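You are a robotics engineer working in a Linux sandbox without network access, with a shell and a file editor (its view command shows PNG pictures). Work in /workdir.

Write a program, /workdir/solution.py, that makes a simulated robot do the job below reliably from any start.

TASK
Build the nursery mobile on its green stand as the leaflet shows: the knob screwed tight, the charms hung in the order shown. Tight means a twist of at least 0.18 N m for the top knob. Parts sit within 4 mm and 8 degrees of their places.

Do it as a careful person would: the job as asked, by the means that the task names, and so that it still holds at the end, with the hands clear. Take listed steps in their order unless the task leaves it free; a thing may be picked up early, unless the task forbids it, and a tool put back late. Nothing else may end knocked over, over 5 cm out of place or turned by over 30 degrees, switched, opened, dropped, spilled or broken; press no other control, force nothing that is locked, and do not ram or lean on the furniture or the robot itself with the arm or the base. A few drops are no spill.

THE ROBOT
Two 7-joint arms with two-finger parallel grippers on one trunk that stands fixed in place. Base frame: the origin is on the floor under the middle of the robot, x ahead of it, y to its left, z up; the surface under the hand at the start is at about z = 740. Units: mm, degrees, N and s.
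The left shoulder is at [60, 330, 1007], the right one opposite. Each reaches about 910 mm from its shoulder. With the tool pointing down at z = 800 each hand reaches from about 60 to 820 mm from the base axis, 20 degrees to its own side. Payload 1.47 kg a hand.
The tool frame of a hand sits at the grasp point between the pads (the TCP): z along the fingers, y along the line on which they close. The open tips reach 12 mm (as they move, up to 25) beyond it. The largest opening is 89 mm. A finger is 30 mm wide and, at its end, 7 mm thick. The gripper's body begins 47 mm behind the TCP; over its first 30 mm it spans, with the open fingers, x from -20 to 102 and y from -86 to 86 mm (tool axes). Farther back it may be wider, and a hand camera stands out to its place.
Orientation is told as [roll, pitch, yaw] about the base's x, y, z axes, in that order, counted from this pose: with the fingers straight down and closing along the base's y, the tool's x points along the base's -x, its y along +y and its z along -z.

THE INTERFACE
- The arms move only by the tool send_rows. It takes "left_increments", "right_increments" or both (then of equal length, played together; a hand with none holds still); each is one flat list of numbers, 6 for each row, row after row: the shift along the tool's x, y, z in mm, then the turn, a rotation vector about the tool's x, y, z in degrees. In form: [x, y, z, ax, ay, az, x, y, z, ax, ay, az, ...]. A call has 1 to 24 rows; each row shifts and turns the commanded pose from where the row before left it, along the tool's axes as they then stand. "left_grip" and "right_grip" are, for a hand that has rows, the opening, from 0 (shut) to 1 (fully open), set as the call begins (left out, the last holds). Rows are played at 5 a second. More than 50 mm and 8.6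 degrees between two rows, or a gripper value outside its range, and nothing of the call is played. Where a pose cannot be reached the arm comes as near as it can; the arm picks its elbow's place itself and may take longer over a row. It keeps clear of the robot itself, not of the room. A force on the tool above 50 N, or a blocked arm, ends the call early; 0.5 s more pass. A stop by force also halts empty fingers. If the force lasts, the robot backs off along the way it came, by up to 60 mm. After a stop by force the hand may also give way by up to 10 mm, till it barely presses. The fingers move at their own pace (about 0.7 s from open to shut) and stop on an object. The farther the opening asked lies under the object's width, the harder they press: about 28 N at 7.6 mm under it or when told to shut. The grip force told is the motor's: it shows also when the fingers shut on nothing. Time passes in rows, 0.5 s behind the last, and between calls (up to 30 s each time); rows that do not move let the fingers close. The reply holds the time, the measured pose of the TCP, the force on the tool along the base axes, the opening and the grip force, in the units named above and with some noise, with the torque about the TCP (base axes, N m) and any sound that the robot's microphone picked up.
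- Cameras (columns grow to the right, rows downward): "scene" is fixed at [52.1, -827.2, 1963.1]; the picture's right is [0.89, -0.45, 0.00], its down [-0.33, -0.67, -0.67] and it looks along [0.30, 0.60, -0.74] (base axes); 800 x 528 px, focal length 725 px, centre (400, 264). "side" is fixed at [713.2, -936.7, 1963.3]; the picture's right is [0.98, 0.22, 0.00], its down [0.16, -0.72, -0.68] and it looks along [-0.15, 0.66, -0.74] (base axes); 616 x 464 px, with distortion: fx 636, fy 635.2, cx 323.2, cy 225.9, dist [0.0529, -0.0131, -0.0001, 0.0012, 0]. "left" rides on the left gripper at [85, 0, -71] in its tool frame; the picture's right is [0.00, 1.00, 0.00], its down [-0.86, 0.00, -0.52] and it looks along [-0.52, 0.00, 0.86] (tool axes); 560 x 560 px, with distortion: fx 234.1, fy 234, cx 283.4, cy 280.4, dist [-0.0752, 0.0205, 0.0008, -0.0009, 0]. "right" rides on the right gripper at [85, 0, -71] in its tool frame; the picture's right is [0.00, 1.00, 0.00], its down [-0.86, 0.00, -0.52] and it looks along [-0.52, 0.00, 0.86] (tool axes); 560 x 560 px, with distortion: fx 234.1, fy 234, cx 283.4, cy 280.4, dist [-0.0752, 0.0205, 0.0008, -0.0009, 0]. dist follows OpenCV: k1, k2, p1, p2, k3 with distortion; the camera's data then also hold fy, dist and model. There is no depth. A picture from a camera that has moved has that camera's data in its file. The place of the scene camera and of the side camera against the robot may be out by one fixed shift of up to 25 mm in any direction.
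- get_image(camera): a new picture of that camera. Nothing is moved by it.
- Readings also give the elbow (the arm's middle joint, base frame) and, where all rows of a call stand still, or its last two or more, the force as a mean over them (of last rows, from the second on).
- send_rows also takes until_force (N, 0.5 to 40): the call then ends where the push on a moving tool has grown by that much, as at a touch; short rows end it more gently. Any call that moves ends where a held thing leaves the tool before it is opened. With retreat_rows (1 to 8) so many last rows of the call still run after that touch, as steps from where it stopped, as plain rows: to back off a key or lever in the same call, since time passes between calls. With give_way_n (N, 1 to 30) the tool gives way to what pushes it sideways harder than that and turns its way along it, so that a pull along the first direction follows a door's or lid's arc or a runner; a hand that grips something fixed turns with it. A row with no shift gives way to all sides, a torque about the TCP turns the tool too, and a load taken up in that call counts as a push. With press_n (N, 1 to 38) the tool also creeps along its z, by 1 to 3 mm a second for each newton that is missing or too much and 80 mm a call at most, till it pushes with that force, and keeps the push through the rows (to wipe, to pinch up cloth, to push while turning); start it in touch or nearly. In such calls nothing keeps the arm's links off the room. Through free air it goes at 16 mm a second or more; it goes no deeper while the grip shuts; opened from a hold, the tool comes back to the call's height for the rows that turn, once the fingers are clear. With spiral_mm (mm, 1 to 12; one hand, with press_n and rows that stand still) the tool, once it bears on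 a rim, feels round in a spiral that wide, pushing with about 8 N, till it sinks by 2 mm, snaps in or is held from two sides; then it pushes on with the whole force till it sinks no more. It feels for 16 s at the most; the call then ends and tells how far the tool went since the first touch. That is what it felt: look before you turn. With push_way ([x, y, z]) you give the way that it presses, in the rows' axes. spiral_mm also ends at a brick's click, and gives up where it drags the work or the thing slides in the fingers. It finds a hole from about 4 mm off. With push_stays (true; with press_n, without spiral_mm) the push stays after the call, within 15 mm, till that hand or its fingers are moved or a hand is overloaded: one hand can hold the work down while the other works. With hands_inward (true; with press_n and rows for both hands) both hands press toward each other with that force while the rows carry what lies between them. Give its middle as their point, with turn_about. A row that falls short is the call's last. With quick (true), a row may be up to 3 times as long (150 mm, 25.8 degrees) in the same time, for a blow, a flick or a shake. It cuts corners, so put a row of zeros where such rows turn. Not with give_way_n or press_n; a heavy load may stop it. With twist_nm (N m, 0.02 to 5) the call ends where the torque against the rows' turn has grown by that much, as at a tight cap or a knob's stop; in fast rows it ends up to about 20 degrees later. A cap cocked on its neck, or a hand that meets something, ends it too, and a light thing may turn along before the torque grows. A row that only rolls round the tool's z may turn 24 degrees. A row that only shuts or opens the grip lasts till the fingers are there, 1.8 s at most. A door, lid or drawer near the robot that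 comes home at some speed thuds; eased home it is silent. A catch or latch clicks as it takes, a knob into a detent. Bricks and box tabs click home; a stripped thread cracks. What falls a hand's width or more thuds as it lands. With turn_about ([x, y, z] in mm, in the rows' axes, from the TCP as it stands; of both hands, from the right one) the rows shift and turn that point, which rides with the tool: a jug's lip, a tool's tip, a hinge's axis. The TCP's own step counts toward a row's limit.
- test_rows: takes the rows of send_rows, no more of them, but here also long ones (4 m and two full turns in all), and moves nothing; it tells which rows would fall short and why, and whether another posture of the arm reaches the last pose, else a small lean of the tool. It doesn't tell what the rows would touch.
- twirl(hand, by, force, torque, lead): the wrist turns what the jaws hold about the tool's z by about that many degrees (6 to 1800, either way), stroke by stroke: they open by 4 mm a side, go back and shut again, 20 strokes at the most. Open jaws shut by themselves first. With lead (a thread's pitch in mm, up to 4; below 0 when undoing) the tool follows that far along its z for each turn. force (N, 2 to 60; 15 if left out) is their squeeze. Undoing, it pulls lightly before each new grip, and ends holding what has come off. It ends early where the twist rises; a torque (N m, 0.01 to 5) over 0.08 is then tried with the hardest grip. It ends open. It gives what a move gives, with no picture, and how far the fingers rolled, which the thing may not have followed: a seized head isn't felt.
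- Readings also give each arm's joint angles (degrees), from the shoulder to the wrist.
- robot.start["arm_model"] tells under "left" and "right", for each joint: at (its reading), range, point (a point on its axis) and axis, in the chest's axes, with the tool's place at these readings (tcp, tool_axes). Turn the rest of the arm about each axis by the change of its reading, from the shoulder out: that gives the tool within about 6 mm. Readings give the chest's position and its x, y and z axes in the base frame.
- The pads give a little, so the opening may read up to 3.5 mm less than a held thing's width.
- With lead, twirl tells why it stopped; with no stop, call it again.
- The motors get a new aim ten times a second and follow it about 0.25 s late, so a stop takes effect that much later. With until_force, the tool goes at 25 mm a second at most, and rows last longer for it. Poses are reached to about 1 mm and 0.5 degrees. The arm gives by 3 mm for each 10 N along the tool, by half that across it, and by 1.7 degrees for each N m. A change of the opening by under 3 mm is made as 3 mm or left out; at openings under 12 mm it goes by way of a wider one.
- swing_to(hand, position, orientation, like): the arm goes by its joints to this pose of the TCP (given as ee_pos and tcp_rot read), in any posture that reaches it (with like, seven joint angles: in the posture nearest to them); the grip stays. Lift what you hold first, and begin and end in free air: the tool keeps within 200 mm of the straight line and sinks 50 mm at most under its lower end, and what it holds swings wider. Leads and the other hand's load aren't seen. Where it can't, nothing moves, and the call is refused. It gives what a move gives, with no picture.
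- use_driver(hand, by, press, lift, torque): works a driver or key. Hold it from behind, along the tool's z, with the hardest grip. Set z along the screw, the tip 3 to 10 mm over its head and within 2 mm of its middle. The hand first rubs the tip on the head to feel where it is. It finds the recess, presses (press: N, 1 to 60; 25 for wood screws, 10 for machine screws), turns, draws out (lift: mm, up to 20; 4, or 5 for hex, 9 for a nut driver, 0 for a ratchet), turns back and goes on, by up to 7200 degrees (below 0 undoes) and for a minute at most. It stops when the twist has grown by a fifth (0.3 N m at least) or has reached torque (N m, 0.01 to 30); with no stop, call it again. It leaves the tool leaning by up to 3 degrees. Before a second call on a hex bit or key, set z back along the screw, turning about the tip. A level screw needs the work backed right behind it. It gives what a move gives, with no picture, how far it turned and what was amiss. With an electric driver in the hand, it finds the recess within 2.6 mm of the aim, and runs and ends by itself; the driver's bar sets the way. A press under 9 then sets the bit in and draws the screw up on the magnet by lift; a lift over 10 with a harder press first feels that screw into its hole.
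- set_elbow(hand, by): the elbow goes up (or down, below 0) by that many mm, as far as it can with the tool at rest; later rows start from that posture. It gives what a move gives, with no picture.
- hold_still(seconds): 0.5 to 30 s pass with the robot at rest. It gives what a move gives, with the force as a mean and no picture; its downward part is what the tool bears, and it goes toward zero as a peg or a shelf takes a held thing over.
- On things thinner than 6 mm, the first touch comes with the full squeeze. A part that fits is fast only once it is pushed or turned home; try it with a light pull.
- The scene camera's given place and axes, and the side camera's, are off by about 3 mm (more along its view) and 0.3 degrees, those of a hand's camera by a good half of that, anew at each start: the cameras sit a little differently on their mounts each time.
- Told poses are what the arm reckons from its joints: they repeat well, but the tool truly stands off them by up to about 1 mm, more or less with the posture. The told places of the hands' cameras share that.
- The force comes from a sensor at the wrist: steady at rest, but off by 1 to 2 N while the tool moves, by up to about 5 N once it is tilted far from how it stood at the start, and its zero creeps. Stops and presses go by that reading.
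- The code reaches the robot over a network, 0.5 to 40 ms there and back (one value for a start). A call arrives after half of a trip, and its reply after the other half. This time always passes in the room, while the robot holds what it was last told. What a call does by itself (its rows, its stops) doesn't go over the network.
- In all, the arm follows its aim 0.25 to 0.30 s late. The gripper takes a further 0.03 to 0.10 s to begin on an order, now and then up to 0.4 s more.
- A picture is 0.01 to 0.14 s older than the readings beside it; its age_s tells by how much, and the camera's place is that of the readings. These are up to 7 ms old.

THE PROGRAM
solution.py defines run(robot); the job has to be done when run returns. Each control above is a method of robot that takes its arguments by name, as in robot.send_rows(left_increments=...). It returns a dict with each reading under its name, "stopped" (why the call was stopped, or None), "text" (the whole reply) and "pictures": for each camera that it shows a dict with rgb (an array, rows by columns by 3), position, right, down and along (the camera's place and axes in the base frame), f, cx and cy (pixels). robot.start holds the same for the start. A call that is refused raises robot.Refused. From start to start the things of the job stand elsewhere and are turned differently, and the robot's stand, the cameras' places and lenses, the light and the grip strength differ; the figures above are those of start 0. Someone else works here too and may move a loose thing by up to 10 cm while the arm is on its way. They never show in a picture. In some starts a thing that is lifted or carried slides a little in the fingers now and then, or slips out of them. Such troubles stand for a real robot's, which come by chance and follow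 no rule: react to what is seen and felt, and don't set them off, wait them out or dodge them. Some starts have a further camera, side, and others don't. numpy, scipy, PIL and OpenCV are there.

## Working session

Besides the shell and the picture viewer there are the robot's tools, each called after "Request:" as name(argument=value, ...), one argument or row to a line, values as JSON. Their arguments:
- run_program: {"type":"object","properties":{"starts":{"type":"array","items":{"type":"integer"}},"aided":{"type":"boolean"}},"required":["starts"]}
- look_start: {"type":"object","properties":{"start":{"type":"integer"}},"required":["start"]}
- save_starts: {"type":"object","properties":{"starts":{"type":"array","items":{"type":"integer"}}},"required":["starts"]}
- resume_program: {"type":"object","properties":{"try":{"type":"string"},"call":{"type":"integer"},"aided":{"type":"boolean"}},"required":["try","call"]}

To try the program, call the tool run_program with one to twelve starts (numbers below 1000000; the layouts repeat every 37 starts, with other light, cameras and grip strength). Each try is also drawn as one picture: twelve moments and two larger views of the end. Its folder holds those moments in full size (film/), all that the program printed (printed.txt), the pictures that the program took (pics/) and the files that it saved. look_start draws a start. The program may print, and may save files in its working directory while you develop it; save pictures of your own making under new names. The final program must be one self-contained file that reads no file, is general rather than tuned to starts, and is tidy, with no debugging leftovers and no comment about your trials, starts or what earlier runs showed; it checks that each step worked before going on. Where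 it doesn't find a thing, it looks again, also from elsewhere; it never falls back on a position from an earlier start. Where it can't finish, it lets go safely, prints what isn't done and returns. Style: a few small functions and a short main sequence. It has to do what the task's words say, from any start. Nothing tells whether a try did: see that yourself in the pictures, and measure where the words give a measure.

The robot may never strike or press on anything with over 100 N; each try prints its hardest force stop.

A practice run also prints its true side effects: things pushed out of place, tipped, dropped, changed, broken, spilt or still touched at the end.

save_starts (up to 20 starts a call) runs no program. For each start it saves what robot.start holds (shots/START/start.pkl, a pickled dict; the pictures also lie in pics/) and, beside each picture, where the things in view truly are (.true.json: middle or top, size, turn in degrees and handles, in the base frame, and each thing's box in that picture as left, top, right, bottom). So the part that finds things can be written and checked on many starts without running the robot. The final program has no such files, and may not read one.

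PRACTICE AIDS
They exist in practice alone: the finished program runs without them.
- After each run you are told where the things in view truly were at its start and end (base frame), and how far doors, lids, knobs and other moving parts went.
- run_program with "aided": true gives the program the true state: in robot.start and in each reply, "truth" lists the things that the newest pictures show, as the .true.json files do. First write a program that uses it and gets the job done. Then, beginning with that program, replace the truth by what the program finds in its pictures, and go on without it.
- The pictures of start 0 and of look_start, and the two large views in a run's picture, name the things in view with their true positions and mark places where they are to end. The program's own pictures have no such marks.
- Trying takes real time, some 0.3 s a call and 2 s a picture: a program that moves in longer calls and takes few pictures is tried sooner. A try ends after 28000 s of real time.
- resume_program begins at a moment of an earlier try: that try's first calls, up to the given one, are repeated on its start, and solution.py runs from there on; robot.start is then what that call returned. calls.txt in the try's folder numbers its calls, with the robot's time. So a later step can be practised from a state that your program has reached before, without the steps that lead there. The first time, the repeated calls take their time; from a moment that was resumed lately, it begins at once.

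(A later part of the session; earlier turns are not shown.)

```bash
cd /workdir && cat dev/p1_geometry.py dev/p2_parts.py dev/p3_vision.py
```

```text
"""Builds the nursery mobile: hub on the post, four arms, top knob, four charms.

Things are found with the hand cameras: a colour template gives a first guess and the edges of a
3-D model refine it. Poses are 4 x 4 matrices in the base frame; units are mm, degrees and N.
"""
from collections import Counter, namedtuple
from contextlib import suppress
from functools import lru_cache
from itertools import product
from operator import itemgetter

import cv2
import numpy as np
from scipy.spatial import ConvexHull
from scipy.spatial.transform import Rotation

TABLE = 740.0
inv, norm = np.linalg.inv, np.linalg.norm


class Trouble(Exception):
    """A step did not work out."""


# ---------------------------------------------------------------- poses

def frame(x=0.0, y=0.0, z=0.0, yaw=0.0, pitch=0.0, roll=0.0):
    angles = np.radians([yaw, pitch, roll])
    (cy, cp, cr), (sy, sp, sr) = np.cos(angles), np.sin(angles)
    return np.array([[cy * cp, cy * sp * sr - sy * cr, cy * sp * cr + sy * sr, x],
                     [sy * cp, sy * sp * sr + cy * cr, sy * sp * cr - cy * sr, y],
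                     [-sp, cp * sr, cp * cr, z], [0, 0, 0, 1]])


def tool(x, y, z, heading=0.0, lean=0.0):
    """Tool pose with the camera's side towards heading and the fingers leaning that way."""
    return frame(x, y, z, heading, -lean, 180)


def aimed(point, direction):
    """A pose at a point with its z along a direction."""
    return frame(*point, bearing(direction), np.degrees(np.arctan2(norm(direction[:2]), direction[2])))


def apply(pose, points):
    return np.asarray(points, float) @ pose[:3, :3].T + pose[:3, 3]


def raised(pose, by):
    return frame(z=by) @ pose


def at_height(pose, z):
    return raised(pose, z - pose[2, 3])


def yaw_of(pose):
    """Heading of a frame, read from its y axis so that a pitch leaves it unchanged."""
    return np.degrees(np.arctan2(-pose[0, 1], pose[1, 1]))


def level(pose):
    return frame(*pose[:3, 3], yaw_of(pose))


def squared(pose):
    """The pose of a square bar with its roll rounded to the side that it lies on."""
    roll = bearing(pose[2, 2:0:-1])
    return pose @ frame(roll=-wrap(roll, 90))


def bearing(vector):
    return np.degrees(np.arctan2(vector[1], vector[0]))


def wrap(angle, period=360.0):
    return (angle + period / 2) % period - period / 2


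def distance(a, b):
    return norm(a[:3, 3] - b[:3, 3])


def turn_between(a, b):
    """The turn from pose a to pose b as a rotation vector in a's axes."""
    return Rotation.from_matrix(a[:3, :3].T @ b[:3, :3]).as_rotvec(degrees=True)


def tilt_of(pose):
    return np.degrees(np.arccos(np.clip(pose[2, 2], -1, 1)))


def nudged(pose, change, axes):
    """The pose shifted and turned about its own origin by six numbers given in these axes."""
    new = pose.copy()
    new[:3, :3] = Rotation.from_rotvec(axes @ change[3:], degrees=True).as_matrix() @ pose[:3, :3]
    new[:3, 3] += axes @ change[:3]
    return new


# ---------------------------------------------------------------- shapes

def box(xs, ys, zs):
    """All points with these coordinates: a box's corners, or a grid."""
    return np.stack(np.meshgrid(xs, ys, zs, indexing='ij'), -1).reshape(-1, 3).astype(float)


def circle(radius, x=0.0, y=0.0, count=20):
    a = np.arange(count) * 2 * np.pi / count
    return np.c_[x + radius * np.cos(a), y + radius * np.sin(a)]


def lathe(*profile):
    """Convex solid of revolution about z from (radius, height) pairs."""
    count = int(np.clip(2.5 * max(r for r, _ in profile), 16, 48))
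    return np.vstack([np.c_[circle(r, count=count), np.full(count, z)] for r, z in profile])


def hull_edges(solid, spacing):
    """Rows of point, tangent and the two face normals, sampled along a solid's edges."""
    hull = ConvexHull(solid)
    normals = hull.equations[:, :3]
    rows = []
    for i, neighbours in enumerate(hull.neighbors):
        for k, j in enumerate(neighbours):
            if j > i and normals[i] @ normals[j] < 0.99999:
                a, b = solid[np.delete(hull.simplices[i], k)]
                count = max(1, round(norm(b - a) / spacing))
                rows += [np.r_[a + (b - a) * (s + 0.5) / count, (b - a) / norm(b - a), normals[i], normals[j]]
                         for s in range(count)]
    return np.array(rows).reshape(-1, 4, 3)


class Shape:
    """A union of convex solids, with flat marks on it, sampled along its edges and inside."""

    def __init__(self, solids, marks=(), spacing=2.5):
        self.solids = list(solids)
        self.planes = [np.unique(ConvexHull(s).equations.round(5), axis=0) for s in self.solids]
        edges = [self.exposed(hull_edges(s, spacing), k) for k, s in enumerate(self.solids)]
        self.edges = np.vstack(edges + [hull_edges(m, spacing) for m in marks])
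        self.skin = self.edges[::1 + len(self.edges) // 400, 0]
        corners = np.vstack(self.solids)
        grid = box(*np.linspace(corners.min(0), corners.max(0), 24).T)
        self.core = grid[self.gaps(grid) < -1.5][::3]

    def exposed(self, edges, own):
        """Drops the seams, where one of an edge's faces lies against another solid."""
        point, _, a, b = edges.transpose(1, 0, 2)
        buried = np.zeros(len(edges), bool)
        for k, planes in enumerate(self.planes):
            for probe in (point + 0.3 * a - 0.2 * b, point + 0.3 * b - 0.2 * a):
                buried |= (k != own) & (probe @ planes[:, :3].T + planes[:, 3] < 0).all(1)
        return edges[~buried]

    def gaps(self, points):
        """About how far each point lies outside the shape."""
        return np.min([(points @ planes[:, :3].T + planes[:, 3]).max(1) for planes in self.planes], axis=0)

    def hides(self, points, eye, margin):
        """Which points are hidden from the eye by the solids, grown by margin."""
        hidden = np.zeros(len(points), bool)
        for planes in self.planes:
            start = points @ planes[:, :3].T + planes[:, 3] - margin
            rate = (eye - points) @ planes[:, :3].T
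            crossing = -start / np.where(abs(rate) < 1e-9, 1e-9, rate)
            enters = np.where(rate < 0, crossing, 0).max(1).clip(0)
            leaves = np.where(rate >= 0, crossing, 1).min(1).clip(None, 1)
            hidden |= enters < leaves
        return hidden

    def outline(self, eye):
        """Points and tangents of the creases and contours that the eye sees."""
        point, tangent, a, b = self.edges.transpose(1, 0, 2)
        front_a, front_b = (((eye - point) * n).sum(1) > 0 for n in (a, b))
        keep = (front_a != front_b) | (front_a & ((a * b).sum(1) < 0.8))
        point, tangent = point[keep], tangent[keep]
        keep = ~self.hides(point, eye, -0.25)
        return point[keep], tangent[keep]


def covered(points, eye, covers):
    """Which points are hidden from the eye by any of the (shape, pose) pairs."""
    hidden = np.zeros(len(points), bool)
    for shape, pose in covers:
        back = inv(pose)
        hidden[~hidden] = shape.hides(apply(back, points[~hidden]), apply(back, eye), 1.0)
    return hidden


def bottom(shape, pose):
    return apply(pose, shape.skin)[:, 2].min()


def laid(shape, turn, spot):
    """The pose of a shape, so turned, that lies on the table with its middle over a spot."""
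    return frame(*(spot[:2] - apply(turn, shape.core.mean(0))[:2]), TABLE - bottom(shape, turn)) @ turn


def gap(shape, pose, others):
    """The least room between a placed shape and other (shape, pose) pairs."""
    least = np.inf
    for other, place in others:
        relative = inv(place) @ pose
        least = min(least, other.gaps(apply(relative, shape.skin)).min(),
                    shape.gaps(apply(inv(relative), other.skin)).min())
    return least


# ---------------------------------------------------------------- the kit and the gripper

def hole(x, y, half):
    return box((x - half, x + half), (y - half, y + half), (21.95, 22.05))


def arm_solids():
    solids = [box((-7, 88), (-6, 6), (0, 8)), box((88, 96), (-12, 12), (0, 8)), box((-4, 4), (-4, 4), (-17, 0))]
    for s in (-1, 1):
        lip = [(114, 2.5 * s), (114, 12 * s), (120, 12 * s), (120, 6 * s)]
        solids += [box((96, 114), (2.5 * s, 12 * s), (0, 8)),
                   np.array([(x, y, z) for x, y in lip for z in (0, 11)], float)]
    return solids


def star_pieces():
    outer, inner = circle(29, count=10)[:, ::-1], circle(14.5, count=10)[:, ::-1]
    return [np.array([(0, 0), inner[k - 1], outer[k], inner[k + 1]]) + (0, -67) for k in range(0, 10, 2)]


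def moon_pieces():
    t = np.linspace(-1, 1, 11)
    outer = 26.2 * np.c_[np.cos(2.09 * t), np.sin(2.09 * t)] + (-6, -68)
    inner = 23 * np.c_[np.cos(1.42 * t), np.sin(1.42 * t)] + (-22, -68)
    return [np.r_[outer[k:k + 2], inner[k:k + 2]] for k in range(10)]


def charm_shape(pieces):
    """Bead, stem and the 8 mm plate, whose convex pieces are given as (y, z) outlines."""
    plate = [np.array([(x, y, z) for x in (-4, 4) for y, z in piece]) for piece in pieces]
    return Shape([*BEAD.solids, lathe((1.5, -46), (1.5, 0)), *plate])


def tip_reach(opening):
    """How far the fingertips stand beyond the TCP; the fingers swing on 55 mm links."""
    return np.sqrt(55 ** 2 - (opening / 2 - 8.5) ** 2) - 30


def pads_at(corner, width, lean):
    """The tool's pose with the fingers closed to a width and the pads' lowest corner at a level frame."""
    edge = np.copysign(15, lean)
    return corner @ tool(lean / 5 - edge, 0, 0, 0, lean) @ frame(edge, 0, -tip_reach(width))


@lru_cache(maxsize=None)
def fingers_only(opening):
    tip, half = tip_reach(opening), opening / 2
    return Shape([box((-16, 16), (s * half, s * (half + 7)), (tip - 36, tip)) for s in (-1, 1)]
                 + [box((-14, 14), (s * (half + 2), s * (half + 24)), (-47, tip - 30)) for s in (-1, 1)], spacing=8)


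@lru_cache(maxsize=None)
def gripper(opening):
    """Fingers, their links, body, plug, wrist, and the camera on its strut, in the tool frame."""
    tip, half = tip_reach(opening), opening / 2
    link = (half + 2, -47), (half + 22, tip - 38), (57 + 0.7 * half, tip - 62 - 0.3 * half), (50, -90)
    return Shape([*fingers_only(opening).solids,
                  *(np.array([(x, s * y, z) for x in (-8, 8) for y, z in link]) for s in (-1, 1)),
                  np.r_[box((-21, 21), (-53, 53), [-47]), box((-38, 38), (-54, 54), [-150])],
                  box((-58, -30), (-18, 18), (-120, -80)), lathe((48, -250), (44, -150)),
                  np.r_[box([35], (-7, 7), (-132, -116)), box([88], (-7, 7), (-98, -82))],
                  apply(CAMERA, box((-17, 17), (-16, 16), (-28, 0)))], spacing=8)


def open_finger_edges():
    """The edges of the open fingers that stand out against the table, as thin wires."""
    edges = [((-12, 44.45, 10.2), (12, 44.45, 10.2)), ((-14, 44.45, -20), (-14, 44.45, 8)),
             ((16, 51.45, -3), (16, 51.45, 10)), ((16, 47, 11.3), (16, 50.5, 11.3))]
    speck = box(*[(-0.02, 0.02)] * 3)
    return Shape(np.r_[speck + a, speck + b] * (1, s, 1) for a, b in edges for s in (-1, 1))


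STAND = Shape([lathe((75, 0), (75, 20), (74.3, 22), (73, 23.3), (71, 24)), lathe((8, 24), (8, 137)),
               lathe((8, 137), (13, 145), (13, 150)), lathe((5, 150), (5, 170), (4, 171)),
               lathe((4, 171), (4, 187.5), (3, 189))])
POST = Shape(STAND.solids[2:], spacing=1.5)
HUB = Shape([box((-28, 28), (-28, 28), (0, 22))], [hole(0, 0, 5.3)] + [hole(x, y, 4.3) for x, y in circle(18, count=4)])
ARM = Shape(arm_solids())
KNOB = Shape([lathe((25, 0), (25, 7)), lathe((14, 7), (14, 25), (8, 31))])
BEAD = Shape([lathe((6, 0), (7, 0.3), (7.7, 1), (8, 2), (8, 16), (7.7, 17), (7, 17.7), (6, 18))])
CHARMS = {'heart': charm_shape([np.r_[circle(14, y, -60), [(0, -93)]] for y in (-12, 12)]),
          'moon': charm_shape(moon_pieces()),
          'cloud': charm_shape([circle(17, 0, -61.5), np.r_[circle(12, 17.5, -71), circle(12, -17.5, -71)]]),
          'star': charm_shape(star_pieces())}
SLOTS = (99, 33, -33, -99)                     # where the charms hang along their rack
BEAD_ROW = Shape(BEAD.solids[0] + (0, y, 0) for y in SLOTS)
LEAFLET = Shape([np.r_[box((0, 20), (-210, 210), [0]), box([20], (-210, 210), [40])],
                 np.r_[box((20, 134), (-210, 210), [0]), box([20], (-210, 210), [40]), box([134], (-210, 210), [265])]],
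                spacing=10)
RACK = Shape([box((-54, 36), (-135, 135), (-125, -113)), box((15, 31), (-124, 124), (-10, 0)),
              *(box((15, 31), (108 * s, 124 * s), (-113, -10)) for s in (-1, 1)),
              *(box((-17, 15), (y - 12, y + 12), (-8, 0)) for y in SLOTS)], spacing=8)
BOARD = Shape([box((-75, 75), (-100, 100), (0, 8)), *(box((x - 4, x + 4), (-100, 100), (8, 30)) for x in (-37.5, 40))], spacing=10)
WALL = Shape([box((0, 1200), (0, 100), (0, 800))], spacing=100)

CAMERA, WRIST = frame(85, 0, -71) @ frame(pitch=-31.13) @ frame(yaw=90), frame(z=-247)    # in the tool frame
SOCKET, HOOK = frame(18, 0, 22), frame(102, 0, 8)    # an arm on the hub, a charm on an arm
HUB_SEAT, KNOB_START, KNOB_SEAT = frame(z=150), frame(z=188), frame(z=180)    # on the stand

# Colours as the logarithms of red and blue over green, counted from those of the table's wood.
COLOURS = {'wood': [(0, 0), (-0.06, -0.1)], 'green': [(-0.33, 0.17), (-0.42, 0.09)], 'white': [(-0.18, 0.24)],
           'heart': [(0.24, 0.46)], 'moon': [(0.16, -0.36)], 'cloud': [(-0.59, 0.6)], 'star': [(-0.07, -0.55)]}


# ---------------------------------------------------------------- vision

class View:
    """A hand camera's picture, its pose, and the things known to stand in front of it."""

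    def __init__(self, picture, opening, offset=np.zeros(3), wood=None):
        self.eye = frame(*picture['position'])
        axes = np.array([picture['right'], picture['down'], picture['along']]).T
        self.eye[:3, :3] = Rotation.from_matrix(axes).as_matrix()
        self.tool = self.eye @ inv(CAMERA)
        self.eye[:3, 3] += self.tool[:3, :3] @ offset
        self.focal = np.array([picture['f'], picture.get('fy', picture['f'])])
        self.centre = np.array([picture['cx'], picture['cy']])
        self.distortion = picture.get('dist', np.zeros(5))
        self.rgb = cv2.GaussianBlur(picture['rgb'].astype(np.float32) / 255, (0, 0), 0.7)
        self.lab = cv2.cvtColor(self.rgb, cv2.COLOR_RGB2Lab)
        self.near = [(fingers_only(round(opening)), self.tool)]
        self.wood = self.table_colour() if wood is None else wood
        red, green, blue = np.moveaxis(np.log(self.rgb + 0.01) - self.wood, -1, 0)
        misfit = [np.min([np.hypot(red - green - r, blue - green - b) for r, b in shades], axis=0)
                  for shades in COLOURS.values()]
        self.labels = np.where(green > -0.75, np.argmin(misfit, axis=0), -1)

    def project(self, points):
        local = (points - self.eye[:3, 3]) @ self.eye[:3, :3]
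        x, y = np.moveaxis(local[..., :2] / np.maximum(local[..., 2:], 1e-3), -1, 0).clip(-3, 3)
        k1, k2, p1, p2, k3 = self.distortion
        r = x * x + y * y
        gain = 1 + r * (k1 + r * (k2 + r * k3))
        return np.stack([x * gain + 2 * p1 * x * y + p2 * (r + 2 * x * x),
                         y * gain + p1 * (r + 2 * y * y) + 2 * p2 * x * y], -1) * self.focal + self.centre

    def shows(self, points, covers=()):
        """Which points lie in the picture, above the gripper's body and behind nothing known."""
        u, v = self.project(points).T
        seen = (u > 6) & (u < self.rgb.shape[1] - 6) & (v > 6) & (v < self.centre[1] + 0.66 * self.focal[1])
        seen[seen] = ~covered(points[seen], self.eye[:3, 3], [*self.near, *covers])
        return seen

    def pixels(self, image, points):
        u, v = self.project(points).round().astype(int).T
        return image[v.clip(0, len(image) - 1), u.clip(0, image.shape[1] - 1)]

    def table_colour(self):
        points = box(np.arange(500, 700, 5), np.arange(-500, 500, 5), [TABLE])
        return np.log(np.median(self.pixels(self.rgb, points[self.shows(points)]), axis=0) + 0.01)

    def coloured(self, points, colour, covers=()):
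        """Which points are seen in this colour, or in one of several named in a string."""
        hit = np.isin(self.pixels(self.labels, points), [list(COLOURS).index(c) for c in colour.split()])
        hit[hit] = self.shows(points[hit], covers)
        return hit

    def outline(self, shape, pose, covers):
        """The points and tangents of a shape's edges that the picture shows, unless they are too few."""
        points, tangents = shape.outline(apply(inv(pose), self.eye[:3, 3]))
        seen = self.shows(apply(pose, points), covers)
        return (points[seen], tangents[seen]) if seen.sum() >= max(10, 0.2 * len(points)) else None

    def edge_offsets(self, points, tangents, spread):
        """For model edge samples: pixels, their normals, offsets to the picture's edges and their contrast."""
        pixel = self.project(points)
        along = self.project(points + 0.5 * tangents) - pixel
        along /= norm(along, axis=1, keepdims=True) + 1e-9
        normal = along[:, ::-1] * (1, -1)
        steps = np.arange(-2 * spread - 2, 2 * spread + 2.1, 0.5)
        profile = 0
        for side in (-1, 0, 1):
            grid = ((pixel + side * along)[:, None] + steps[:, None] * normal[:, None]).astype(np.float32)
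            profile = profile + cv2.remap(self.lab, grid, None, cv2.INTER_CUBIC) / 3
        slope = norm(profile[:, 3:] - profile[:, :-3], axis=2) / 1.5
        before, middle, after = slope[:, :-2], slope[:, 1:-1], slope[:, 2:]
        where = steps[1:-4] + 0.75 + 0.25 * (before - after) / np.minimum(before - 2 * middle + after, -1e-6)
        merit = ((middle >= before) & (middle > after)) * np.tanh(middle / 6) * np.exp(-(where / spread) ** 2 / 2)
        best = np.arange(len(points)), merit.argmax(1)
        return pixel, normal, where[best].clip(-20, 20), middle[best] * (merit[best] > 0)


def fit(views, shape, guess, doubt, axes=np.eye(3), covers=(), spread=4.0):
    """Moves a shape from a guess, doubted by six deviations, onto the pictures' edges.

    Returns the share of its visible edges that the pictures bear out, and the pose.
    """
    change, support = np.zeros(6), 0.0
    stiffness = np.diag(1 / np.maximum(doubt, 1e-3) ** 2)
    for step, width in enumerate(np.geomspace(spread, 1.0, 9)):
        pose = nudged(guess, change, axes)
        if step % 3 == 0:
            outlines = [(view, *edges) for view in views if (edges := view.outline(shape, pose, covers))]
            if not outlines:
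                return 0.0, guess
        probes = [nudged(guess, change + d, axes) for d in 0.1 * np.eye(6)]
        rows = []
        for view, points, tangents in outlines:
            pixel, normal, offset, contrast = view.edge_offsets(apply(pose, points), tangents @ pose[:3, :3].T, width)
            rows.append([offset, contrast, *(10 * ((view.project(apply(p, points)) - pixel) * normal).sum(1) for p in probes)])
        offset, contrast, *slopes = np.hstack(rows)
        weight = np.tanh(contrast / 6) / (1 + (offset / width * 2) ** 2) * 300 / max(len(offset), 40)
        pull = slopes * weight
        change += np.linalg.solve(pull @ np.transpose(slopes) + stiffness, pull @ offset - stiffness @ change)
        support = np.mean((contrast > 1.5) & (abs(offset) < 1.0))
    return support, nudged(guess, change, axes)


def colour_share(views, points, colour, covers):
    """How much of what the views show of these points has the colour."""
    return (sum(view.coloured(points, colour, covers).sum() for view in views)
            / max(sum(view.shows(points, covers).sum() for view in views), 1))


def match(views, shape, colour, guess, doubt, axes=np.eye(3), covers=(), spread=4.0):
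    """Fits a shape and scores it from 0 to 1 by its edges and its colour; returns (score, pose)."""
    support, pose = fit(views, shape, guess, doubt, axes, covers, spread)
    return support * min(1.0, colour_share(views, apply(pose, shape.core), colour, covers) / 0.8), pose


def best_of(trials, enough):
    """The best (score, pose) of a series, which is cut short by one that is good enough."""
    best = 0.0, None
    for trial in trials:
        if best[1] is None or trial[0] > best[0] + 0.03:
            best = trial
        if best[0] > enough:
            break
    return best


def apart(matches, shape):
    """The (score, pose) pairs that are the best at their places, the best first."""
    kept, middle = [], shape.core.mean(0)
    for score, pose in sorted(matches, key=itemgetter(0), reverse=True):
        if all(norm(apply(pose, middle) - apply(other, middle)) > 30 for _, other in kept):
            kept.append((score, pose))
    return kept


def template(solids, half, cell):
    """A kernel that rewards the solids' footprint and charges for a band around it."""
    inside = np.zeros((2 * half + 1, 2 * half + 1), np.uint8)
    for solid in solids:
        cv2.fillConvexPoly(inside, cv2.convexHull((solid[:, 1::-1] / cell + half).round().astype(np.int32)), 1)
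    around = cv2.dilate(inside, np.ones((9, 9), np.uint8)) - inside
    return inside / inside.sum() - around / around.sum()


def guesses(view, shape, colour, rests, area, covers=(), count=3, cell=2.5):
    """Poses where a shape, in one of its rests, best matches a patch of its colour.

    The rests are poses over the origin at one height; area is (x0, x1, y0, y1).
    """
    height = apply(rests[0], shape.solids[0])[:, 2].mean()
    layers = [[s for s in (apply(rest, s) for s in shape.solids) if abs(s[:, 2].mean() - height) < 25] for rest in rests]
    half = int(norm(np.vstack(layers[0])[:, :2], axis=1).max() / cell) + 6
    xs, ys = (np.arange(low - half * cell, high + half * cell, cell) for low, high in (area[:2], area[2:]))
    patch = view.coloured(box(xs, ys, [height]), colour, covers).reshape(len(xs), len(ys)).astype(np.float32)
    scores = [cv2.filter2D(patch, -1, template(solids, half, cell))[half:-half, half:-half] for solids in layers]
    best, which = np.max(scores, axis=0), np.argmax(scores, axis=0)
    xs, ys, poses = xs[half:-half], ys[half:-half], []
    while len(poses) < count and best.max() > 0.15:
        i, j = np.unravel_index(best.argmax(), best.shape)
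        poses.append(frame(xs[i], ys[j]) @ rests[which[i, j]])
        best[np.hypot(xs[:, None] - xs[i], ys - ys[j]) < 16] = 0
    return poses


def colour_field(views, colour, covers, area):
    """A function that tells for points in space how much the views see a patch of the colour there."""
    xs, ys = np.arange(area[0], area[1], 2), np.arange(area[2], area[3], 2)
    patches = []
    for view in views:
        patch = view.coloured(box(xs, ys, [TABLE]), colour, covers).reshape(len(xs), -1).astype(np.float32)
        patches.append(np.pad(cv2.GaussianBlur(patch, (0, 0), 1.5) - cv2.blur(patch, (61, 61)), 1))

    def field(points):
        total = 0
        for view, patch in zip(views, patches):
            eye = view.eye[:3, 3]
            reach = (eye[2] - TABLE) / (eye[2] - points[..., 2])
            i, j = (((eye[k] + (points[..., k] - eye[k]) * reach - area[2 * k]) / 2 + 1.5).astype(int) for k in (0, 1))
            total = total + patch[i.clip(0, len(xs) + 1), j.clip(0, len(ys) + 1)]
        return total - np.maximum(TABLE + 1 - points[..., 2], 0)

    return field


def tumbled_guesses(field, shape, area, count=30):
    """Poses, turned any way at all, in which a shape best fills a colour field; found by climbing from random ones."""
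    rng = np.random.default_rng(0)
    middle = shape.core.mean(0)
    core = rng.choice(shape.core - middle, 80)

    def placed(turns, places):
        return core @ turns.transpose(0, 2, 1) + places[:, None]

    seeds = rng.uniform((area[0], area[2], TABLE), (area[1], area[3], 945), (1000000, 3))
    seeds = seeds[np.argsort(-field(seeds))[:400]]
    turns = Rotation.random(30000, rng).as_matrix()
    places = rng.choice(seeds, len(turns)) - np.einsum('nij,nj->ni', turns, rng.choice(core, len(turns)))
    scores = field(placed(turns, places)).mean(1)
    turns, places, scores = (values[np.argsort(-scores)[:300]] for values in (turns, places, scores))
    for step in np.geomspace(8, 1, 150):
        twist = rng.normal(0, step, places.shape) * 40 / np.sqrt(core.var(0).sum() - core.var(0))
        new_turns = turns @ Rotation.from_rotvec(twist, degrees=True).as_matrix()
        new_places = places + rng.normal(0, step / 2, places.shape)
        new_scores = field(placed(new_turns, new_places)).mean(1)
        gains = new_scores > scores
        turns[gains], places[gains], scores[gains] = new_turns[gains], new_places[gains], new_scores[gains]
    points, poses = placed(turns, places), []
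    while len(poses) < count and scores.max() > 0.3:
        k = scores.argmax()
        poses.append(np.vstack([np.c_[turns[k], places[k] - turns[k] @ middle], (0, 0, 0, 1)]))
        scores[norm(points - points[k], axis=2).max(1) < 7] = 0
    return poses
```

```bash
cd /workdir && cat dev/p4_hands.py; cat dev/p6_plan.py
```

```text
# ---------------------------------------------------------------- the hands

CLEAR = 965.0       # the height at which fingers and loads pass over the work

# A grasp is the tool's pose in the part's frame. With a proper one the part can be mounted, with an
# exact one it can be handed over, and with any other it can only be laid down elsewhere.
Grasp = namedtuple('Grasp', 'pose width opening proper exact')


def excess(value, easy, limit):
    """A cost that is 0 up to the easy value, 1 at the limit, and steep beyond it."""
    share = max(0.0, (value - easy) / (limit - easy))
    return share ** 2 + 15 * max(0.0, share - 1)


def heading_of(pose):
    """Where the camera's side of the tool points once the tool is swung upright."""
    return bearing((pose[0, 0] - pose[1, 1], pose[1, 0] + pose[0, 1]))


def lean_of(pose):
    return 180 - tilt_of(pose)


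def row_between(start, goal):
    return np.r_[apply(inv(start), goal[:3, 3]), turn_between(start, goal)]


def steps(poses, pace):
    """The poses, a row apart, along straight moves with even turns from each of these to the next."""
    way = []
    for start, goal in zip(poses, poses[1:]):
        row = row_between(start, goal)
        count = int(max(norm(row[:3]) / pace, norm(row[3:]) / 8)) + 1
        way += [nudged(start, row * (k + 1) / count, start[:3, :3]) for k in range(count)]
    return way


class Hand:
    """One arm with its gripper and its camera; load is the part it holds, at held in the tool frame."""

    def __init__(self, robot, side):
        self.robot, self.side, self.sign = robot, side, 1 if side == 'left' else -1
        self.shoulder = np.add(robot.start['chest position'], (60, 330 * self.sign, 0))
        self.offset, self.wood = np.zeros(3), None
        self.load = self.held = self.grasp = None
        self.note(robot.start)

    def note(self, reply):
        position, angles = reply[f'{self.side}_ee_pos'], reply[f'{self.side}_tcp_rot']
        self.pose = frame(*position, *angles[::-1]) @ np.diag([-1.0, 1, -1, 1])
        self.opening, self.stopped = reply[f'{self.side}_gripper_width'], reply.get('stopped')
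        self.elbow, self.joints = reply[f'{self.side}_elbow'], reply[f'{self.side}_joint angles']

    def call(self, control, **arguments):
        try:
            self.note(control(**arguments))
        except self.robot.Refused as refusal:
            raise Trouble(f'the {self.side} arm refuses: {refusal}') from refusal

    def azimuth(self, pose):
        return bearing(pose[:3, 3] - self.shoulder)

    def twist(self, pose):
        """About where the last joint stands at a pose."""
        azimuth = self.azimuth(pose)
        sideways = np.degrees(np.arcsin(np.clip(pose[:3, 2] @ frame(yaw=azimuth)[:3, 1], -1, 1)))
        return wrap(heading_of(pose) - azimuth + 0.9 * sideways)

    def effort(self, pose):
        """0 for an easy pose; 1 near the end of the arm's reach or of the wrist's travel."""
        wrist = (pose @ WRIST)[:3, 3] - self.shoulder
        along = wrist @ pose[:3, 2]
        stretch = np.hypot(along, np.sqrt(wrist @ wrist - along ** 2) - 76)
        return excess(stretch, 600, 638) + excess(-stretch, -280, -220) + excess(abs(self.twist(pose)), 130, 160)

    def send(self, rows, **options):
        self.call(self.robot.send_rows, **{f'{self.side}_increments': np.ravel(rows).tolist()}, **options)
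        if self.load and self.opening < min(self.grasp.width / 3, 4 if self.grasp.exact else 1):
            part, self.load = self.load, None
            part.last_seen = self.pose[:3, 3]
            raise Trouble(f'the {part.name} has slipped out of the fingers')

    def grip(self, opening):
        self.send(np.zeros(6), **{f'{self.side}_grip': min(opening / 89, 1.0)})

    def move(self, *goals, pace=40.0, **options):
        """Goes straight through the goals; tells whether it got there without a stop."""
        way = steps((self.pose, *goals), pace)
        rows = list(map(row_between, [self.pose, *way], way))
        for k in range(0, len(rows), 24):
            self.send(rows[k:k + 24], **options)
            if self.stopped:
                return False
        return True

    def settle(self, goal, within=0.4):
        """Takes out what is left of the way to a near goal."""
        for _ in range(4):
            if distance(self.pose, goal) < within and norm(turn_between(self.pose, goal)) < within:
                return
            if not self.move(goal, pace=20):
                break
        if distance(self.pose, goal) > within + 2 or norm(turn_between(self.pose, goal)) > within + 3:
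            raise Trouble(f'the {self.side} hand cannot reach its place')

    def feel(self, goal, force=6.0, within=1.0):
        """Goes gently to a goal that should be free."""
        if not self.move(goal, pace=10, until_force=force):
            raise Trouble(f'the {self.side} hand met something on its way')
        self.settle(goal, within)

    def headroom(self, pose):
        """How far over the work the gripper and the load are at a pose."""
        load = bottom(self.load.shape, pose @ self.held) if self.load else np.inf
        return min(bottom(gripper(round(self.opening)), pose), load) - CLEAR

    def above(self, pose):
        return raised(pose, -self.headroom(pose))

    def cleared(self, pose, room=0.0):
        """The pose, raised if it has less than that headroom."""
        return raised(pose, max(0, room - self.headroom(pose)))

    def halfway(self, goal):
        """A pose on the way to a goal: more upright, with the wrist off the shoulder and turned the way round it allows."""
        middle = (self.pose + goal) / 2
        middle = aimed(middle[:3, 3], middle[:3, 2] - (0, 0, distance(self.pose, goal) / 700))
        ahead, aside, _ = (middle @ WRIST)[:3, 3] - self.shoulder
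        middle[0, 3] += max(0, np.sqrt(max(0, 340 ** 2 - aside ** 2)) - ahead)
        return self.cleared(middle @ frame(yaw=self.twist(middle) - (self.twist(self.pose) + self.twist(goal)) / 2))

    def travel(self, goal, within=4):
        """Rises clear of the work and goes to a pose up there, minding the arm's posture on the way."""
        if self.headroom(self.pose) < -3 and not self.move(self.above(self.pose), pace=25):
            raise Trouble(f'the {self.side} hand is caught')
        way = steps((self.pose, self.halfway(goal), goal), 38)
        while way:
            if not self.unwind():
                self.untangle()
                way = steps((self.pose, goal), 38)[-len(way):]
            start, count = self.pose, int(np.clip((170 - self.sign * (self.elbow - self.shoulder)[1]) / 35, 2, 8))
            if not self.move(*way[:count]):
                self.move(start)
                raise Trouble(f'the {self.side} arm met something on its way')
            del way[:count]
            self.lift_elbow()
        self.settle(goal, within)

    def unwind(self):
        """Swings a wound-up shoulder or wrist back with the tool in its place; tells whether all is well."""
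        with suppress(Trouble):
            if abs(self.joints[2]) > 65 or abs(self.joints[4]) > 135:
                self.move(self.cleared(self.pose, 65))
                self.swing(self.pose)
            return True
        return False

    def untangle(self):
        """Goes to an easy posture by way of one with a straight shoulder and wrist, in which both can turn freely."""
        _, _, shoulder, _, wrist, _, roll = np.divide(self.joints, 2)
        straight, easy = (15 - shoulder, 0, shoulder, 100, wrist, 0, roll), (15, -10, 0, 108, 0, 60, 0)
        for joints in (*np.linspace(self.joints, straight, 5)[1:-1], *np.linspace(straight, easy, 5)[1:]):
            with suppress(Trouble):
                self.swing(self.pose_at(joints), joints.tolist())

    def pose_at(self, joints):
        """The tool's pose at these joint angles."""
        model = self.robot.start['arm_model'][self.side]
        pose = np.vstack([np.c_[np.transpose(model['tool_axes']), model['tcp']], (0, 0, 0, 1)])
        for angle, point, axis in reversed(list(zip(joints - model['at'], model['point'], model['axis']))):
            pose = aimed(point, axis) @ frame(yaw=angle) @ inv(aimed(point, axis)) @ pose
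        return frame(*self.robot.start['chest position']) @ pose

    def lift_elbow(self):
        """Brings an elbow that swings aside, as towards the wall, back over the line from shoulder to wrist."""
        if abs(apply(inv(frame(*self.shoulder, self.azimuth(self.pose @ WRIST))), self.elbow)[1]) > 70:
            self.call(self.robot.set_elbow, hand=self.side, by=200)

    def swing(self, goal, like=None):
        """Goes by the joints to a pose, in a posture like the one given or else with the elbow up."""
        turn = Rotation.from_matrix(goal[:3, :3] * (-1, 1, -1)).as_euler('xyz', degrees=True)
        like = like or [-self.sign * self.azimuth(goal), -10, 0, 125, 0, 45, self.sign * self.twist(goal)]
        self.call(self.robot.swing_to, hand=self.side, position=goal[:3, 3].tolist(), orientation=turn.tolist(), like=like)

    def picture(self):
        return self.robot.get_image(camera=self.side)['pictures'][self.side]

    def look(self, at_load=False):
        view = View(self.picture(), self.opening, self.offset, self.wood)
        if self.load and not at_load:
            view.near.append((self.load.shape, view.tool @ self.held))
        return view

    def calibrate(self):
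        """Takes the camera's true place from the open fingers and its colour cast from the table."""
        view = View(self.picture(), self.opening)
        view.near, self.wood = [], view.wood
        support, pose = fit([view], open_finger_edges(), view.tool, [3, 3, 3, 0, 0, 0], view.tool[:3, :3], spread=7)
        if support > 0.6:
            self.offset = -apply(inv(view.tool), pose[:3, 3])
        return support > 0.6

    def look_at(self, pose, point, covers=()):
        """Looks from above, with the tool turned as in pose, past the fingers and the covers at a point."""
        pose = self.above(pose)
        eye, patch = pose @ CAMERA, point + box((-20, 0, 20), (-20, 0, 20), [0])
        options = []
        for side, up in product((-0.35, 0.35), (0.12, 0.45)):
            ray = eye[:3, :3] @ (side, -up, 1)
            place = frame(*(point - eye[:3, 3] - ray * (point[2] - eye[2, 3]) / ray[2])) @ pose
            hidden = covered(patch, (place @ CAMERA)[:3, 3], covers).mean()
            options.append((self.effort(place) + 2 * up + 4 * hidden + abs(place[1, 3]) / 2000, place))
        self.travel(min(options, key=itemgetter(0))[1], within=40)
        return self.look()


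# ---------------------------------------------------------------- planning

HOOKS = {'heart': 180, 'moon': 90, 'cloud': 0, 'star': -90}    # clockwise from above, as on the leaflet
MOBILE = Shape([lathe((138, 85), (138, 215))], spacing=10)     # the room that the finished mobile takes
HARD = 4.0                                                     # a plan that costs more is not tried
WAYS = np.vstack([(0, 0, 65), *(np.c_[circle(out, count=12), np.full(12, 60)] for out in (50, 110, 170))])    # from a part
TURNS = Rotation.random(3000, np.random.default_rng(0)).as_matrix()


def cheapest(options, further):
    """The least (cost, option), where the slow further cost is worked out only as needed."""
    least, best = np.inf, None
    for cost, option in sorted(options, key=itemgetter(0)):
        if cost >= min(least - 0.05, 3 * HARD):
            break
        cost += further(option)
        if cost < least:
            least, best = cost, option
    return least, best


def reach(hand, part, grasp, place):
    """The cost for a hand of holding a part at a place, and over it."""
    lowest = place[2, 3] + part.grip.floor if part.shape is STAND else bottom(part.shape, place)
    pose = place @ grasp.pose
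    return (max(hand.effort(pose), hand.effort(raised(pose, CLEAR - lowest)))
            + (lean_of(pose) / 85) ** 2 + excess(lean_of(pose), 50, 62) + (hand.twist(pose) / 400) ** 2)


def nearest_goal(hand, part, grasp, goals):
    """The least (cost, goal) of mounting a part so held."""
    return min(((reach(hand, part, grasp, goal) if grasp.proper else np.inf, goal) for goal in goals), key=itemgetter(0))


def access(bench, hand, part, grasp):
    """The least (cost, way) of bringing a part out from between the other things: along the way, then straight up."""
    others = bench.covers(part) if part in bench.arms and not part.handled else bench.around(part)
    pose, shape = part.pose @ grasp.pose, gripper(grasp.opening)

    def path(way, step):
        return [way * s for s in np.arange(0, 1, step / norm(way))] + [way + (0, 0, z) for z in range(0, 150, 2 * step)]

    def crowding(way):
        room = min(gap(fingers_only(grasp.opening), frame(*shift) @ pose, [(part.shape, part.pose)]) for shift in path(way, 6)[:7]) * 3
        for x, y, z in path(way, 20):
            room = min(room, gap(shape, frame(x, y, max(z, 10)) @ pose, others)) if room > 0 else room
        if room > 0 and part is not bench.stand and part.pose[2, 3] < RACKED - 10:
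            swept = np.vstack([apply(frame(*shift) @ part.pose, part.shape.skin[::3]) for shift in path(way, 5)[7:]])
            room = min(room, *(other.gaps(apply(inv(place), swept)).min() + 5 for other, place in others))
        return excess(-room, -11, -3)

    def detour(way):
        out = frame(*way) @ pose
        return 0.5 + norm(way) / 200 + hand.effort(raised(out, 180)) + excess(bench.area[0] - out[0, 3], -80, 0)

    if gap(shape, raised(pose, 10), others) < 0 or gap(fingers_only(grasp.width), pose, others) < 0.5:
        return np.inf, WAYS[0]
    return cheapest(((detour(way) if way[:2].any() else 0, way) for way in WAYS), crowding)


def meeting(holds):
    """The least (cost, pose) of a part in the air that two hands hold by these (hand, grasp) pairs."""
    middle = np.mean([grasp.pose[:3, 3] for _, grasp in holds], 0)
    strains = sum((np.arccos(TURNS @ grasp.pose[:3, 2] @ (0.3, -0.74 * hand.sign, -0.6)) / 1.2) ** 4 for hand, grasp in holds)

    def pose(turn):
        return np.vstack([np.c_[turn, (560, 0, 1080) - turn @ middle], (0, 0, 0, 1)])

    def effort(place):
        return sum(hand.effort(place @ grasp.pose) + excess(abs(hand.twist(place @ grasp.pose)), 95, 135)
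                   for hand, grasp in holds)

    return cheapest(((strain, pose(turn)) for strain, turn in zip(strains, TURNS) if strain < 1.2), effort)


def passing(bench, giver, part, pinch, goals):
    """The least (cost, grasp) with which the other hand can take a part over and mount it."""
    taker = bench.other(giver)

    def further(grasp):
        room = gap(gripper(pinch.opening), pinch.pose, [(gripper(grasp.opening), grasp.pose @ frame(z=-z)) for z in (0, 40)])
        return excess(-room, -10, -3) + (meeting([(giver, pinch), (taker, grasp)])[0] if room > 1 else HARD)

    options = [(nearest_goal(taker, part, grasp, goals)[0], grasp) for grasp in part.grasps()]
    return cheapest((option for option in options if option[0] < 2), further)


def plan_pick(bench, part, goals):
    """The best (hand, grasp) for a loose part: to mount it, else to hand it over, else to lay it down anew."""
    def options(grasps):
        for grasp, hand in product(grasps, bench.hands):
            cost, pose = reach(hand, part, grasp, part.pose), part.pose @ grasp.pose
            if cost < HARD and bottom(gripper(grasp.width), pose) > TABLE + 1:
                onward = nearest_goal(hand, part, grasp, goals)[0]
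                misses = sum(distance(pose, miss) < 12 and norm(turn_between(pose, miss)) < 15 for miss in part.misses)
                yield cost + min(onward, 2.5) + 2.5 * (not grasp.exact) + 2 * misses, (hand, grasp, cost, onward > 2.5)

    def further(option):
        hand, grasp, cost, indirect = option
        crowding = access(bench, hand, part, grasp)[0]
        if cost + crowding > HARD + 1 or indirect and part is bench.stand:
            return np.inf
        return crowding + (min(passing(bench, hand, part, grasp, goals)[0], 2.5) if indirect and grasp.exact else 0)

    plan = cheapest(options(part.grasps()), further)
    if plan[0] > 2.5:
        plan = min(plan, cheapest(options(part.pinches(part.pose, bench.around(part))), further), key=itemgetter(0))
    for skew, aside in product((0, 20, -20), (0, 9, -9)):
        if plan[1] is None and (skew or aside):
            plan = cheapest(options(part.pinches(part.pose, bench.around(part), aside, skew)), further)
    if plan[1] is None:
        part.shut_in += 1
        raise Trouble(f'no hand can get at the {part.name}')
    return plan[1][:2]


def free_spot(bench, hand):
    """Where to lay a hand's load: clear of all else and of the mobile's site, and in reach of the other hand."""
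    part, helper = hand.load, bench.other(hand)
    lay = laid(part.shape, part.lay, np.zeros(2))
    pinches = [pinch for pinch in part.pinches(lay) if pinch.exact][:6]
    others = bench.around(part) + [(MOBILE, bench.site), (MOBILE, raised(bench.site, -85))]
    spots = box(np.arange(bench.area[0] + 75, 820, 25), np.arange(-400, 500, 25), [TABLE + 10])
    options = []
    for x, y, _ in spots[np.min([shape.gaps(apply(inv(pose), spots)) for shape, pose in others], 0) > 45]:
        for place in (frame(x, y, 0, yaw) @ lay for yaw in range(0, 360, 45)):
            if (cost := reach(hand, part, hand.grasp, place)) < 2:
                cost += min([2.5, *(reach(helper, part, pinch, place) for pinch in pinches)]) + (wrap(yaw_of(place)) / 250) ** 2
                options.append((cost + excess(bench.area[0] - x, -140, -70), place))
    cost, place = cheapest(options, lambda p: excess(-gap(part.shape, p, others), -45, -15) + excess(
        -min(gap(gripper(89), raised(p @ hand.grasp.pose, z), others) for z in (0, 80, 160)), -20, -3))
    if cost > 2 * HARD:
        raise Trouble(f'there is no room to lay the {part.name} down')
    return place


def sockets(hub):
    return [level(hub @ frame(yaw=yaw) @ SOCKET) for yaw in SQUARE]


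def socket_for(hub, charm):
    return level(hub) @ frame(yaw=HOOKS[charm.name]) @ SOCKET


def hook(arm, charm, out=0.0):
    """Where a charm hangs on an arm, or that far out of its fork; all the charms face one way."""
    return level(arm @ HOOK) @ frame(out, yaw=-HOOKS[charm.name])


def beside(arm, charm):
    """Where a charm comes down past the end of its arm."""
    return hook(arm, charm, 35) if HOOKS[charm.name] % 180 == 0 else hook(arm, charm, 30) @ frame(-32)


def in_the_way(bench, site):
    """The loose parts that lie too near a site, or that no hand could get at with the work standing there."""
    def free(part, work):
        return any(reach(hand, part, grasp, part.pose) < 2
                   and all(gap(gripper(grasp.opening), raised(part.pose @ grasp.pose, z), [(work, site)]) > 5 for z in (10, 70, 130))
                   for hand, grasp in product(bench.hands, part.grasps()))

    return [part for part, work, least in ((bench.hub, STAND, 120), (bench.knob, MOBILE, 175))
            if part.pose is not None and (norm((part.pose - site)[:2, 3]) < least or not free(part, work))]


def site_cost(bench, site):
    """How hard it is to build the mobile with its stand at this pose."""
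    def least(part, goal):
        return min(reach(hand, part, grasp, goal) + (0 if part.pose is None else reach(hand, part, grasp, part.pose))
                   for hand in bench.hands for grasp in part.grasps())

    def room(shape, pose, *things):
        return gap(shape, pose, [(thing.shape, thing.pose) for thing in things if thing.pose is not None])

    inset, hub = site[0, 3] - bench.area[0], site @ HUB_SEAT
    cost = (excess(-inset, -85, -70) + 0.6 * excess(-inset, -175, -70) + excess(-room(MOBILE, site, bench.wall), -70, -30)
            + excess(-room(MOBILE, site, bench.leaflet), -55, -25) + excess(-room(MOBILE, site, bench.rack), -65, -35)
            + min(hand.effort(site @ frame(z=260) @ tool(0, 0, 0)) for hand in bench.hands))
    if distance(site, bench.stand.pose) > 1:
        cost += excess(-room(STAND, site, bench.board), -25, -10)
    if cost < HARD:
        cost += 1.2 * len(in_the_way(bench, site)) + sum(least(bench.arms[0], socket) for socket in sockets(hub)) / 2
        for charm in bench.charms:
            down = beside(socket_for(hub, charm), charm)
            cost += min(least(charm, down), HARD) + excess(-room(charm.shape, down, bench.rack, bench.leaflet), -35, -20)
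    return cost


def choose_site(bench):
    """Where the stand should be, turned as the mobile will face: where it is, if that will do."""
    def site(x, y):
        return frame(x, y, TABLE, bench.left.azimuth(frame(x, y)) + 47)

    here = site(*bench.stand.pose[:2, 3])
    others = [site(x, y) for x in range(int(bench.area[0]) + 85, 780, 20) for y in range(-160, 400, 20)]
    options = [(0, here)] + [(1.5 + distance(here, other) / 250, other) for other in others]
    return cheapest(options, lambda option: site_cost(bench, option))[1]
```

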